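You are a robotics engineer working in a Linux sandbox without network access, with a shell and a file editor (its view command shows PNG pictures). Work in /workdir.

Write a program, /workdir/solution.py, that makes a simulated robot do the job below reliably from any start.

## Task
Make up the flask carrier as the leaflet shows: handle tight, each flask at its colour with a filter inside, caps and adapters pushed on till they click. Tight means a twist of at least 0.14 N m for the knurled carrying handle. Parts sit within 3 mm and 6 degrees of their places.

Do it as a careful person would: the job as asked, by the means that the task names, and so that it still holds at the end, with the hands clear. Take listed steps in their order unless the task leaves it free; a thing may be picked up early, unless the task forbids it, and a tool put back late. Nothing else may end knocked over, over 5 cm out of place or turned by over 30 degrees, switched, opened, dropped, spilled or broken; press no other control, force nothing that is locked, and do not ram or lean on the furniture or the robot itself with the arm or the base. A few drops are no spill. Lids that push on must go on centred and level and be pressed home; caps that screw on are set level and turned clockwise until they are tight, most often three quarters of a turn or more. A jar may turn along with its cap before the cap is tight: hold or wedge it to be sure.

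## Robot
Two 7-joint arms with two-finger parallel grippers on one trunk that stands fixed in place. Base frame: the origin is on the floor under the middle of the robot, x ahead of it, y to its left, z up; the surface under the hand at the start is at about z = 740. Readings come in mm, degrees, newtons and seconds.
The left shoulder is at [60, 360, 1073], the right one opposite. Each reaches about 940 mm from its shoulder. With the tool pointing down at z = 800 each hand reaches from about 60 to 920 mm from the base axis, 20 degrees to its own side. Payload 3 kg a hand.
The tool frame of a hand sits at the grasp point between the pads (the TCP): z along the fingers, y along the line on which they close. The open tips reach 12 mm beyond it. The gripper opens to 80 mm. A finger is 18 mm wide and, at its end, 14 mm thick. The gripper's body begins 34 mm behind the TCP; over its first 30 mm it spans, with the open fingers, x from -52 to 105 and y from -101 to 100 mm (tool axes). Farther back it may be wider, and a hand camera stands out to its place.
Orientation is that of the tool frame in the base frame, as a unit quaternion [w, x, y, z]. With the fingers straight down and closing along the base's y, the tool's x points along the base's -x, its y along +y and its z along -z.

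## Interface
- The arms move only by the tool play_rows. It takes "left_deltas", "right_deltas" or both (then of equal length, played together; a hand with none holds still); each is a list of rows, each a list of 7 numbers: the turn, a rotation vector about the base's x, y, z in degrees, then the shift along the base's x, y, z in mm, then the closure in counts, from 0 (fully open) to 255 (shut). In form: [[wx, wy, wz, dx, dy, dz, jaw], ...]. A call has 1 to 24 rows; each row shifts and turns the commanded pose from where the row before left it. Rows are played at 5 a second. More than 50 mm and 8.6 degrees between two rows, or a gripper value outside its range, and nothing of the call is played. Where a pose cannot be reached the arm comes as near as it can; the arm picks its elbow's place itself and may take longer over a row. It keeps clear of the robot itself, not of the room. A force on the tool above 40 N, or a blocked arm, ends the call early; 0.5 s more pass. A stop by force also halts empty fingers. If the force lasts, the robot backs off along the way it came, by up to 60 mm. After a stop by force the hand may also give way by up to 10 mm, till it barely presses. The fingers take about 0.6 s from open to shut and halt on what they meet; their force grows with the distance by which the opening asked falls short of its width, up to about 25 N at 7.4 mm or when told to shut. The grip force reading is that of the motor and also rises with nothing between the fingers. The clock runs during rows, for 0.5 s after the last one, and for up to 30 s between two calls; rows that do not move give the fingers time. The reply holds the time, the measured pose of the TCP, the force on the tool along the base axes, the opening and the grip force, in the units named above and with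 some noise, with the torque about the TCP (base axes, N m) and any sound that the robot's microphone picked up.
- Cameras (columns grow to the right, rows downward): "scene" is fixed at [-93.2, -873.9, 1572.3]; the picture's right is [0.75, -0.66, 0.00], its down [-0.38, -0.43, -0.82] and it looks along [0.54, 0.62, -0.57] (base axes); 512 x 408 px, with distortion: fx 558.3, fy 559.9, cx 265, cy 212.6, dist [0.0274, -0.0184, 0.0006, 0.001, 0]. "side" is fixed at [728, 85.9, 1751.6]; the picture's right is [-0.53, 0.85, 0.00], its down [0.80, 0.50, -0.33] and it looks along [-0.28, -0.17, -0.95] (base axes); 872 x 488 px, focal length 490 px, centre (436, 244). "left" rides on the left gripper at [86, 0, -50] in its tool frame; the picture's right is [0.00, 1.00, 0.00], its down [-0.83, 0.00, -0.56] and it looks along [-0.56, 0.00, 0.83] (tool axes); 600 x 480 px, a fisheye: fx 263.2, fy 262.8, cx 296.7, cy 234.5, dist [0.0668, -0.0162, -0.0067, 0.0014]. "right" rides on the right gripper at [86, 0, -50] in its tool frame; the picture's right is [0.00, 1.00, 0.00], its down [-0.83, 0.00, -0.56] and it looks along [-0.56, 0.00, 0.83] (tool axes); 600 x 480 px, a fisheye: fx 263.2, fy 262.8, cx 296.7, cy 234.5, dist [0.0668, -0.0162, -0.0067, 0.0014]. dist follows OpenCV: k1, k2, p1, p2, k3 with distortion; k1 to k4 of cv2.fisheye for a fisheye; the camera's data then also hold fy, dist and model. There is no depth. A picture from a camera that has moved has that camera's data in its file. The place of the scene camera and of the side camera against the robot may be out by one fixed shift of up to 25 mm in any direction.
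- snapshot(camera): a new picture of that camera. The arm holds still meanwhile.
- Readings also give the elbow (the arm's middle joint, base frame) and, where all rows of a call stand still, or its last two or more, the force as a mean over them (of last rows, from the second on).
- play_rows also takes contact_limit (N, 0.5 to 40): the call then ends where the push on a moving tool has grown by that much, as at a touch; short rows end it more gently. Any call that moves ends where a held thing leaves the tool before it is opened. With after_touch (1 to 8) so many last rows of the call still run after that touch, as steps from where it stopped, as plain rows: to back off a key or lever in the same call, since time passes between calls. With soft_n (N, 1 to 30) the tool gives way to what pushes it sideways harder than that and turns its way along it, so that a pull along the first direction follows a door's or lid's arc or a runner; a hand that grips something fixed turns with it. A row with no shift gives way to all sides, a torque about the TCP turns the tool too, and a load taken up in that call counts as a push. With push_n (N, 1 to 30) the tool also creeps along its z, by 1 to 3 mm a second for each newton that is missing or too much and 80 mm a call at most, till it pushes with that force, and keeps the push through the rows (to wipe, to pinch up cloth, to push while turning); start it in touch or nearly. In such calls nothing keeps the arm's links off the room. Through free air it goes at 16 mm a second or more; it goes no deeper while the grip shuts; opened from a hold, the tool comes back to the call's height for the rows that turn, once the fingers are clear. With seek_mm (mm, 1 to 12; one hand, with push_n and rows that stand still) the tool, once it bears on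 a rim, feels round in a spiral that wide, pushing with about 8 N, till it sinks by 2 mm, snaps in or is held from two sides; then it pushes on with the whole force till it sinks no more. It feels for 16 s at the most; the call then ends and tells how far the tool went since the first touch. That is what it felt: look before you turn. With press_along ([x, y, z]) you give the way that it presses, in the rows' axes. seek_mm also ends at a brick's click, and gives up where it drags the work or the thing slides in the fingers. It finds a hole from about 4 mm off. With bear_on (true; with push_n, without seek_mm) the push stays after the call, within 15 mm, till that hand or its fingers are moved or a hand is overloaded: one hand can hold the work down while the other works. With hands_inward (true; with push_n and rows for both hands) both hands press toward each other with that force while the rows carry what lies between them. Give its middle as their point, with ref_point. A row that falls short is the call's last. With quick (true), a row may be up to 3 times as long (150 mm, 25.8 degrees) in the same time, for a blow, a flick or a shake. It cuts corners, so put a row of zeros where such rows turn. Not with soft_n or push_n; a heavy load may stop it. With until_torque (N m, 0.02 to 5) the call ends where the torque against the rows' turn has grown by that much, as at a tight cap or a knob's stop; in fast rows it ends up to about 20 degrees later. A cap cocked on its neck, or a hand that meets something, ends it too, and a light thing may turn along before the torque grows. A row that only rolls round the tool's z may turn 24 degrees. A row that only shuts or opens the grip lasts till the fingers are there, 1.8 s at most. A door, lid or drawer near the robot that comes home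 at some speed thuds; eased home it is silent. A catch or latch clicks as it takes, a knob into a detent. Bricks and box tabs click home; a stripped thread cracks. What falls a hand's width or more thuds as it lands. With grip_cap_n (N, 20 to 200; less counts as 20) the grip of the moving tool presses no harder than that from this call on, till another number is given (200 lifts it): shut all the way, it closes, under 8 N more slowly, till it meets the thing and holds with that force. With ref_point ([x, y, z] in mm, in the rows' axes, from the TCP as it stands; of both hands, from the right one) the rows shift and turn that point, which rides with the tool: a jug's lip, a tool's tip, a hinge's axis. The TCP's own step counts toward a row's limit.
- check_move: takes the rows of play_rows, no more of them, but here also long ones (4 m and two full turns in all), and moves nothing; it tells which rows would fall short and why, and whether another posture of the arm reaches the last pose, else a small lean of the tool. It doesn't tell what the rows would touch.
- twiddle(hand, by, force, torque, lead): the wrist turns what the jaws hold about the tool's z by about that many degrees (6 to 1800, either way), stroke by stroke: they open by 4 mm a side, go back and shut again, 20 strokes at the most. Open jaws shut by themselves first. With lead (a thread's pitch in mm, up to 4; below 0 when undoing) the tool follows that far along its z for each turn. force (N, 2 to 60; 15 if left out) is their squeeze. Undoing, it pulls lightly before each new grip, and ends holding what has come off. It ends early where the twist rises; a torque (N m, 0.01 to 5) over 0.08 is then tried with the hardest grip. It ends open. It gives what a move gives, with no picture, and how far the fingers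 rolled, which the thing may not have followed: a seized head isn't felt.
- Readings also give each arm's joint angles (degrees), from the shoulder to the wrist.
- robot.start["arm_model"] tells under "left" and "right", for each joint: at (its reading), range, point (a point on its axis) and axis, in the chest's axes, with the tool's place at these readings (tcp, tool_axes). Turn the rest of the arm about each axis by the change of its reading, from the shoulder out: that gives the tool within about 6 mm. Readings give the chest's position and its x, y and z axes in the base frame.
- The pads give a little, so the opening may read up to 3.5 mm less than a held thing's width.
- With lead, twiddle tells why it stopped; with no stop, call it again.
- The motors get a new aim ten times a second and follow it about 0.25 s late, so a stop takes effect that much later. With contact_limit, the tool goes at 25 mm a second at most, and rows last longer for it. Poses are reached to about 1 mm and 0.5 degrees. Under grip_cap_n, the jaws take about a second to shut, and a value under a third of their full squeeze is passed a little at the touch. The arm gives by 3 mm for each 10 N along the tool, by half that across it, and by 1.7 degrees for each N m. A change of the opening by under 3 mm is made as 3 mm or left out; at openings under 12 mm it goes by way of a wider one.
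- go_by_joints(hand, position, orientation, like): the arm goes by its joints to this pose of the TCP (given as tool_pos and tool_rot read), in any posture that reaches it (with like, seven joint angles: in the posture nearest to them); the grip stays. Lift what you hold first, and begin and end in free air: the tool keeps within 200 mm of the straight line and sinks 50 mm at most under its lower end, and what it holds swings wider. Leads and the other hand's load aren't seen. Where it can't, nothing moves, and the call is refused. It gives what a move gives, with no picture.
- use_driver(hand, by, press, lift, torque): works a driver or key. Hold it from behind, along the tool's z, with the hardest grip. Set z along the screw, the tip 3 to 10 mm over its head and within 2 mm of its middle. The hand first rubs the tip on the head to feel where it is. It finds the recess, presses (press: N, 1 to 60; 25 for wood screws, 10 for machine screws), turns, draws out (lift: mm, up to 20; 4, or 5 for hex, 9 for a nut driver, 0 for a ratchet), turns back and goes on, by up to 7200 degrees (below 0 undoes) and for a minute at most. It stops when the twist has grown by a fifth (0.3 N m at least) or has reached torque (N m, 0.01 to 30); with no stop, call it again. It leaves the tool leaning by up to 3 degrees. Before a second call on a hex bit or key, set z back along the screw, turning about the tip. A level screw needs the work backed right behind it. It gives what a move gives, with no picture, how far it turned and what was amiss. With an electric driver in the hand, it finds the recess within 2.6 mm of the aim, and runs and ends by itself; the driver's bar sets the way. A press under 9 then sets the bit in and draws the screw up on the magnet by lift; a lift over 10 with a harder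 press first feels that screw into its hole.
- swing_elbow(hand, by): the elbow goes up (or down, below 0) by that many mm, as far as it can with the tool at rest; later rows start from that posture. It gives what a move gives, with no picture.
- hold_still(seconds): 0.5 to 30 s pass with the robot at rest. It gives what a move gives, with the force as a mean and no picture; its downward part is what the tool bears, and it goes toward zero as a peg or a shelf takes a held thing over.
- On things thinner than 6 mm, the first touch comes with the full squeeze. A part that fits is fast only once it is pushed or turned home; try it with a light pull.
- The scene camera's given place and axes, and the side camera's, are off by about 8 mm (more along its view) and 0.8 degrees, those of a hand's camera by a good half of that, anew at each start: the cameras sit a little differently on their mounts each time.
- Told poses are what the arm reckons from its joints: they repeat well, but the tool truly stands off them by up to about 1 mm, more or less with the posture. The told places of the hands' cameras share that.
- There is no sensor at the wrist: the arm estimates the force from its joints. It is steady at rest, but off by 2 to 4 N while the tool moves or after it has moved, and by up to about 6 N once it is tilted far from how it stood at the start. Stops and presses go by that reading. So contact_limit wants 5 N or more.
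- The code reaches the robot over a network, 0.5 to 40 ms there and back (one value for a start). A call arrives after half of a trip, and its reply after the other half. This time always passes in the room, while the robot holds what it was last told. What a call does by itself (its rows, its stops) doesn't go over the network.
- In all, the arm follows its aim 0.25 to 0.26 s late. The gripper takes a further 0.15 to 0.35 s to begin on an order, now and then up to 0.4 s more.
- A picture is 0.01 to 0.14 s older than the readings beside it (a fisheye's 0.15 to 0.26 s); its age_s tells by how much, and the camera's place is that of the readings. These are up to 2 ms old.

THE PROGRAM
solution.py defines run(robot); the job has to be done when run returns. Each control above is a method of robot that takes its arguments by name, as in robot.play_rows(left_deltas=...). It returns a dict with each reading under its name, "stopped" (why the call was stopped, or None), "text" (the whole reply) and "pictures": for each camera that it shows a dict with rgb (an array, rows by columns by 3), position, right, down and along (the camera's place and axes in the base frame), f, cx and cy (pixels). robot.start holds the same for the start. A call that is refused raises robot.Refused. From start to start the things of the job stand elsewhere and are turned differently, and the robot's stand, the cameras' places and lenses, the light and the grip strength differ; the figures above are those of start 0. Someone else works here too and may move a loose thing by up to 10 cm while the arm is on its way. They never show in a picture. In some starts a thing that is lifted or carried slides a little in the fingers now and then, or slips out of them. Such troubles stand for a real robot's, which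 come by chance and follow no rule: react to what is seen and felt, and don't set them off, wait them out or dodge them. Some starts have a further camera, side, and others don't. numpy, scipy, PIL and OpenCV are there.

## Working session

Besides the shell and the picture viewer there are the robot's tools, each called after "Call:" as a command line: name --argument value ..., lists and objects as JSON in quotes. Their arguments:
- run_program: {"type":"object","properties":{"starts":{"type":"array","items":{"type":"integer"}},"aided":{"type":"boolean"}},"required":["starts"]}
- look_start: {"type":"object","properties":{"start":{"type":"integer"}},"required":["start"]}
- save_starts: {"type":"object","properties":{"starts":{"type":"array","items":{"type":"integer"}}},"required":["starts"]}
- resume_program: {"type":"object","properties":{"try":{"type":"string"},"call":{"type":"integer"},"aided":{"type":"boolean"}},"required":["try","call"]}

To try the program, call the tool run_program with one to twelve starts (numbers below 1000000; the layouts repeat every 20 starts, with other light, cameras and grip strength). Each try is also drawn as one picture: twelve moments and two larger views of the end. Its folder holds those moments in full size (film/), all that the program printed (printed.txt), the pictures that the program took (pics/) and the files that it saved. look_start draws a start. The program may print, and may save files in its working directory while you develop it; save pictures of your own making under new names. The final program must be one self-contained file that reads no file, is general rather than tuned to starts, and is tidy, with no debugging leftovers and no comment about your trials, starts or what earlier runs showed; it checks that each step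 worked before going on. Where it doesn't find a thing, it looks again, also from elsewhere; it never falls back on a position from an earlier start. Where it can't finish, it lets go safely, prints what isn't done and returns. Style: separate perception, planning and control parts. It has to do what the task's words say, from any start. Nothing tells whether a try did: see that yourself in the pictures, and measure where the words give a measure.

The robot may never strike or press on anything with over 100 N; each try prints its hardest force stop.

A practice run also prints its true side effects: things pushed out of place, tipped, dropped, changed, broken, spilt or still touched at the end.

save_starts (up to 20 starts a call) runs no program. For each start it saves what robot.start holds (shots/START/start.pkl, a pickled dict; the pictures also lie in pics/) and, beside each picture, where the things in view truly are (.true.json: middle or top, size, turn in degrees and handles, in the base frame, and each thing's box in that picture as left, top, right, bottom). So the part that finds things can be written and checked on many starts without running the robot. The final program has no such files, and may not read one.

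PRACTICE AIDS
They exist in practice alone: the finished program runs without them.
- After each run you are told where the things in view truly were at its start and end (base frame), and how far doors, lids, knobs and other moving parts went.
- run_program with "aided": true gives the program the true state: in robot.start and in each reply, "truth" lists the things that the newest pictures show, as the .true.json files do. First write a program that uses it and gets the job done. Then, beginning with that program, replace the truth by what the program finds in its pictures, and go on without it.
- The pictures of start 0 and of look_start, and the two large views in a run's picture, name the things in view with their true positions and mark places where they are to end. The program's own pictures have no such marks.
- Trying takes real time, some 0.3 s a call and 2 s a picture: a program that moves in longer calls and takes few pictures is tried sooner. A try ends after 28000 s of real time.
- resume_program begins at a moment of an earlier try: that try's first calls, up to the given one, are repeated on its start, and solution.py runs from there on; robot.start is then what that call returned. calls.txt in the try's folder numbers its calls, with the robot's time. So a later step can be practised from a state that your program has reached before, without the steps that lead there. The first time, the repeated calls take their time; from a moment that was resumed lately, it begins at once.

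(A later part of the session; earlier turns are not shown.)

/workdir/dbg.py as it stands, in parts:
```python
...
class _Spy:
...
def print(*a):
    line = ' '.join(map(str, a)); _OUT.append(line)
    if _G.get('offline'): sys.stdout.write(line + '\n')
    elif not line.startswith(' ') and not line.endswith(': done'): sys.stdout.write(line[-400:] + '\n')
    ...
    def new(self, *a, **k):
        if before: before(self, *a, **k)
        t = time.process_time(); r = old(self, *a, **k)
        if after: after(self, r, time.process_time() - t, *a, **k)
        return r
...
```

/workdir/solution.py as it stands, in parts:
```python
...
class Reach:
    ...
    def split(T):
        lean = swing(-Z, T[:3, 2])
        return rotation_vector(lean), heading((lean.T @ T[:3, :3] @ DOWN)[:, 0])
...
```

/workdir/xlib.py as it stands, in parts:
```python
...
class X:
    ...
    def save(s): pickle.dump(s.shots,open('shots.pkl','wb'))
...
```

View /workdir/check_610.png

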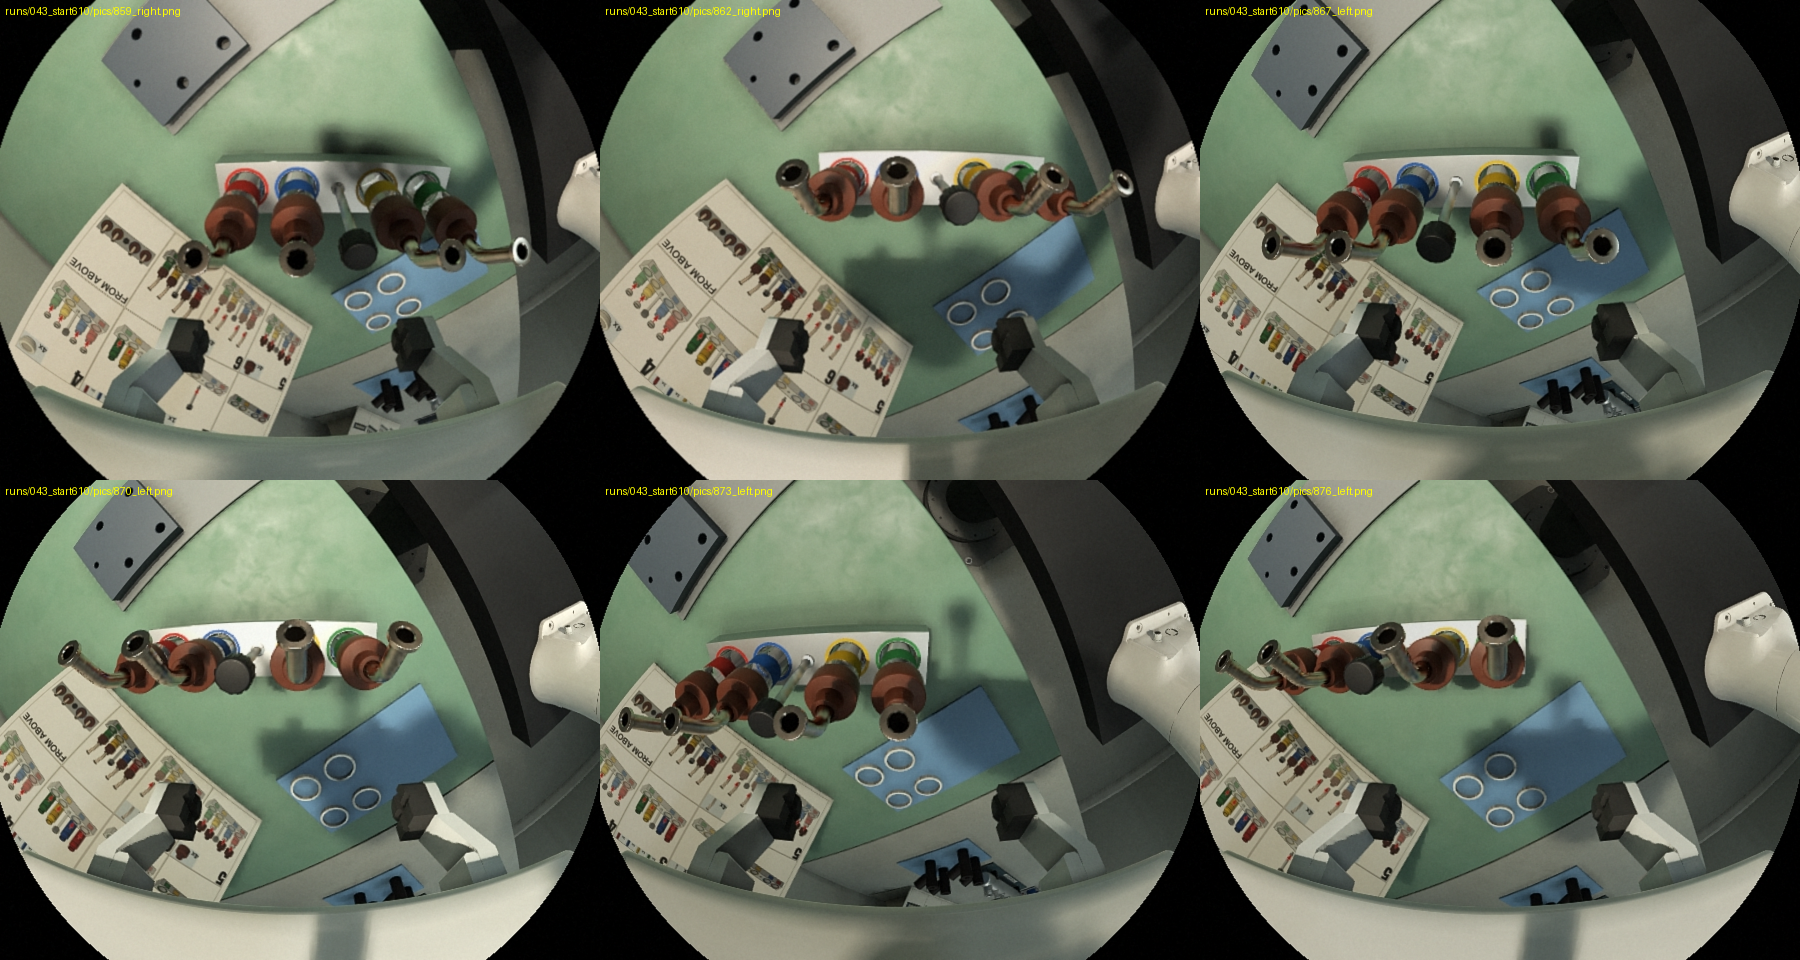

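```bash
cd /workdir; python3 - <<'E'
from PIL import Image, ImageDraw
fs=['runs/043_start615/pics/%s.png'%n for n in ('482_right','528_right','578_left')]+['runs/043_start616/pics/%s.png'%n for n in ('448_right','497_left','542_right')]
out=Image.new('RGB',(1800,960))
for i,f in enumerate(fs):
    im=Image.open(f).convert('RGB'); ImageDraw.Draw(im).text((5,5),f,fill=(255,255,0)); out.paste(im,((i%3)*600,(i//3)*480))
out.save('check_filters.png')
E
cmp solution.py runs/043_start615/solution.py && echo same
```

```text
same
```

View /workdir/check_filters.png

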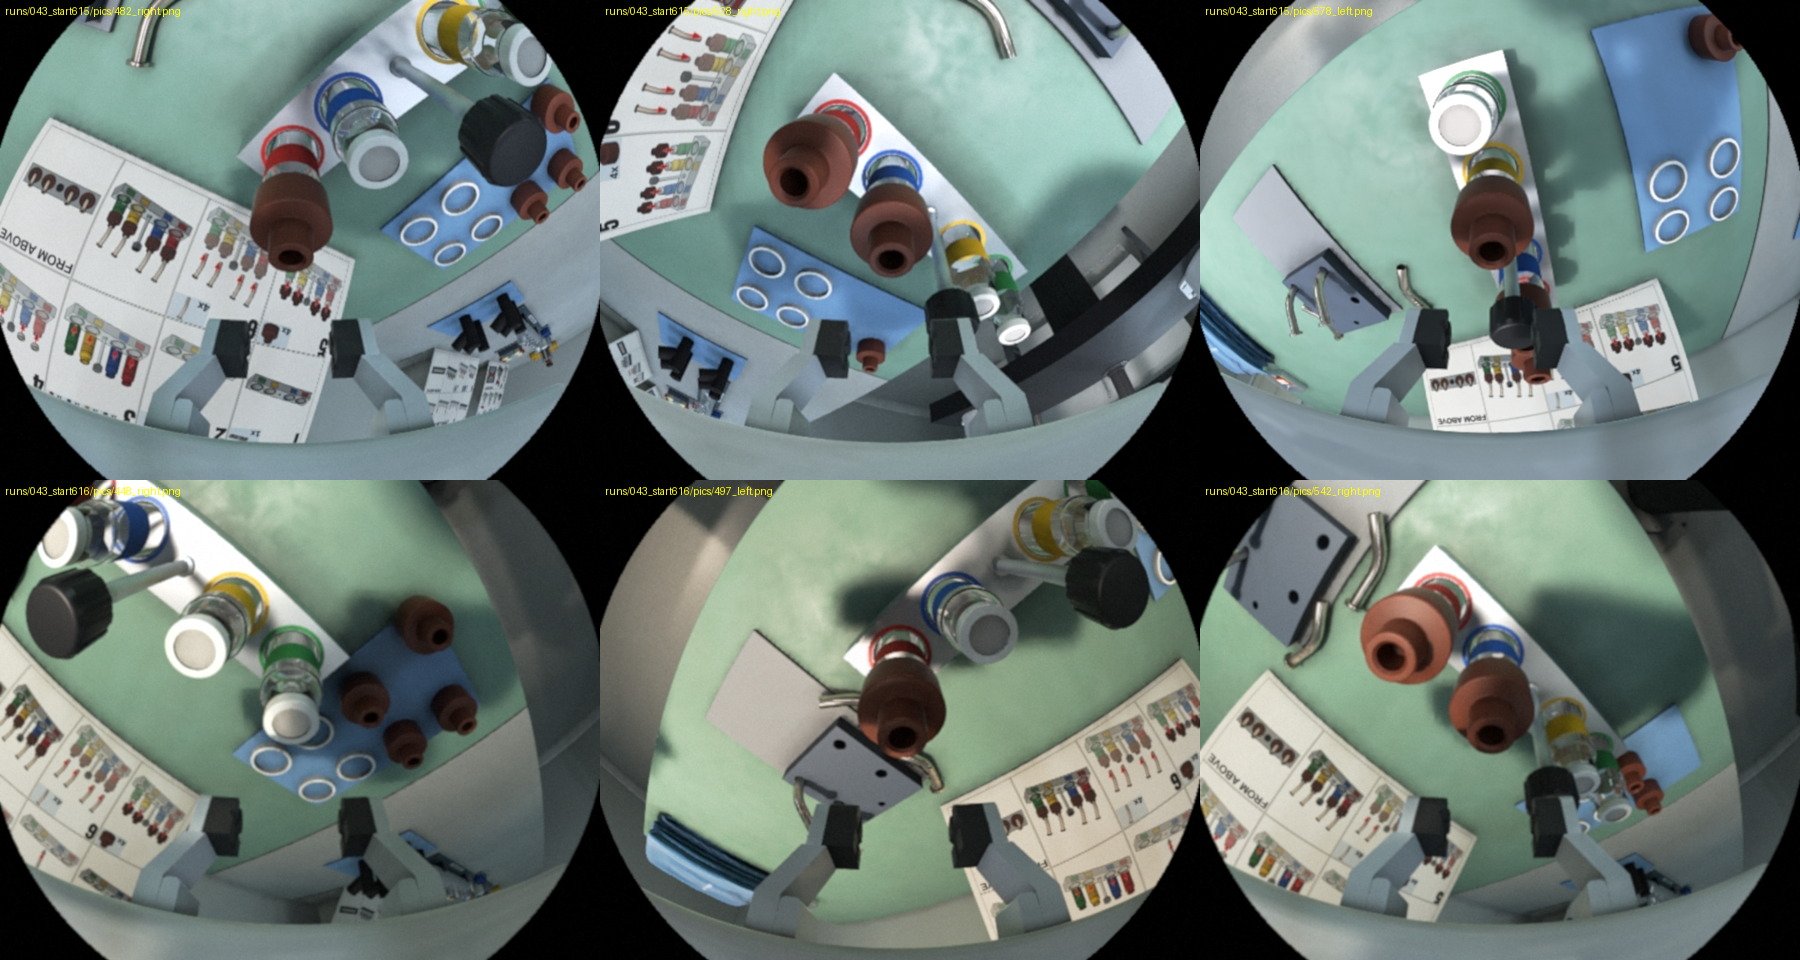

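```bash
cd /workdir; python3 - <<'E'
from PIL import Image, ImageDraw
import glob,os
t={}
for l in open('runs/043_start615/calls.txt'):
    p=l.split()
    try: t[int(p[0])]=float(p[1])
    except: pass
fs=sorted(glob.glob('runs/043_start615/pics/*.png'),key=lambda f:int(os.path.basename(f).split('_')[0]))
fs=[f for f in fs if 270<=int(os.path.basename(f).split('_')[0])<=452 and ('left' in f or 'right' in f)]
print(len(fs))
fs=fs[-24:]
out=Image.new('RGB',(1800,960))
for i,f in enumerate(fs):
    im=Image.open(f).convert('RGB').resize((300,240),Image.LANCZOS); ImageDraw.Draw(im).text((5,5),os.path.basename(f),fill=(255,255,0)); out.paste(im,((i%6)*300,(i//6)*240))
out.save('check_615red.png')
E
grep -n -i "twiddle\|TIGHT\|torque" solution.py | head -30
```

```text
24
719:    """The best-rated step away from a guess, by drawing ever tighter batches of random steps."""
1273:        The arm picks its own posture, so it counts as a tight fit if the wrist would touch when swung.
1675:TIGHT = 0.14  # N m
1910:        """The torque about the vertical during some small clockwise turns, which end early once it is high enough."""
1914:            readings.append(self.reading("torque")[2])
1918:        """Turns the held handle clockwise till it bears well over the twist that counts as tight. True if it does."""
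1921:            if self.link.call("twiddle", hand=self.side, by=900, force=20, torque=0.2, lead=1.5):
1924:                borne = self.twist_felt(8, idle + 2 * TIGHT) - idle
1926:                if borne > 1.5 * TIGHT:
```

View /workdir/check_615red.png

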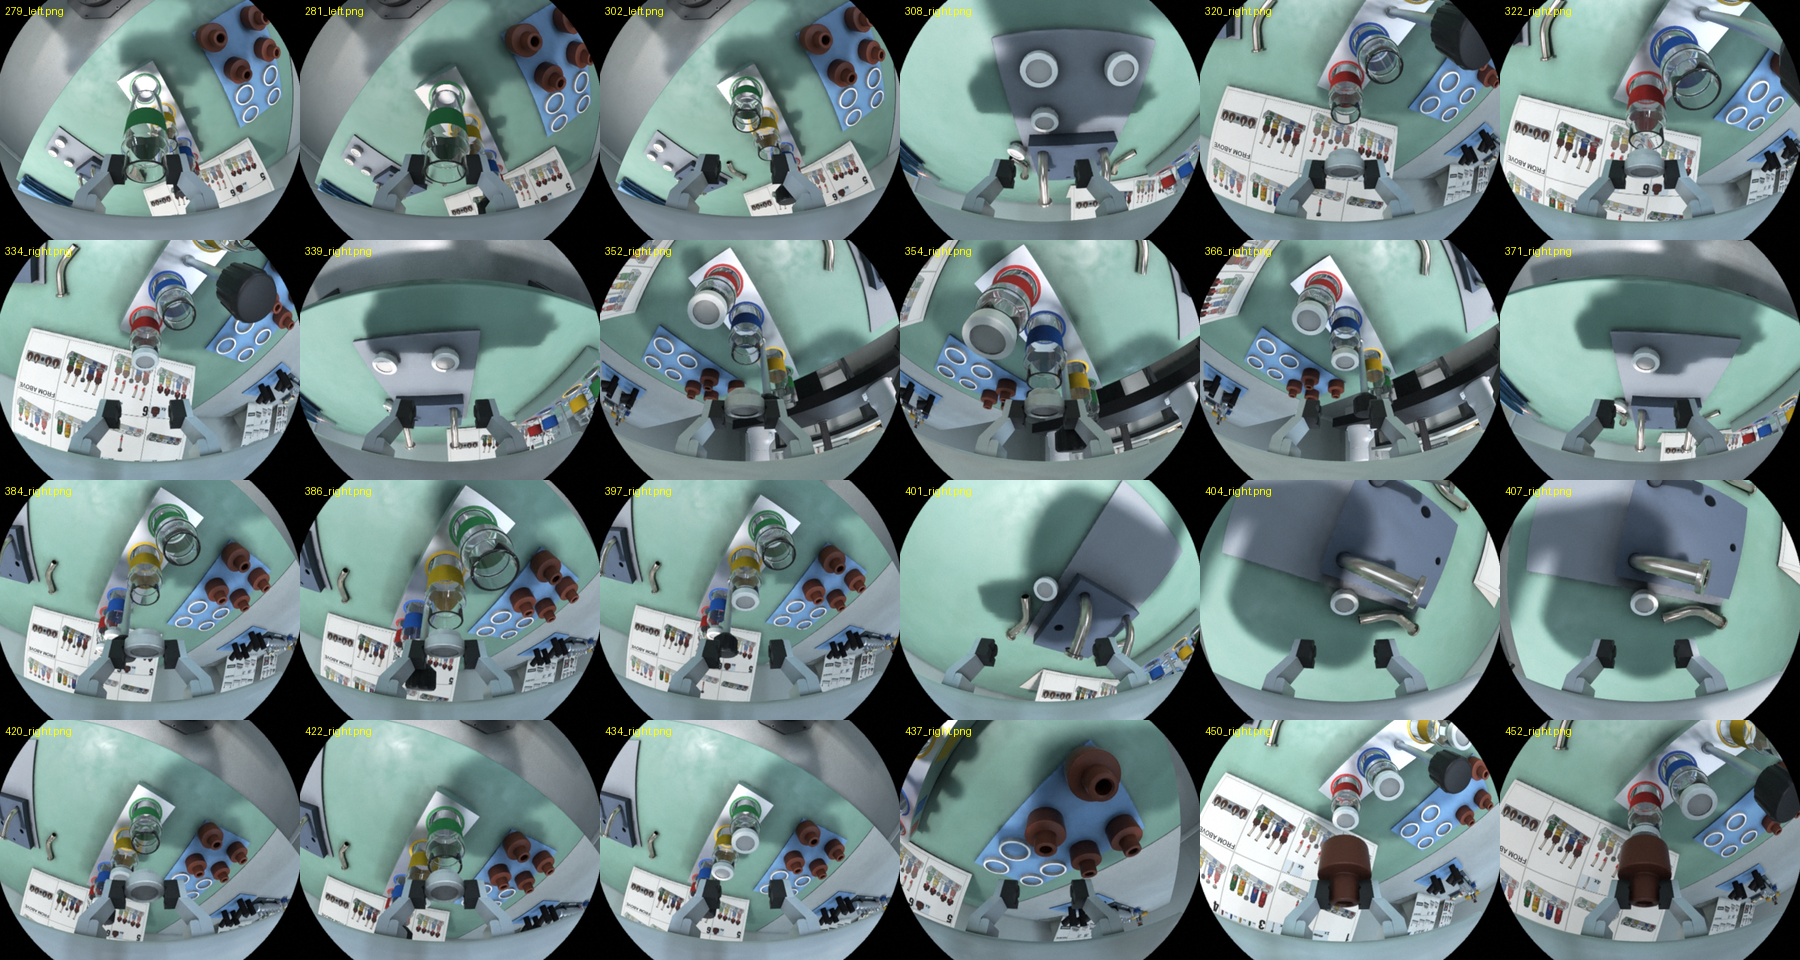

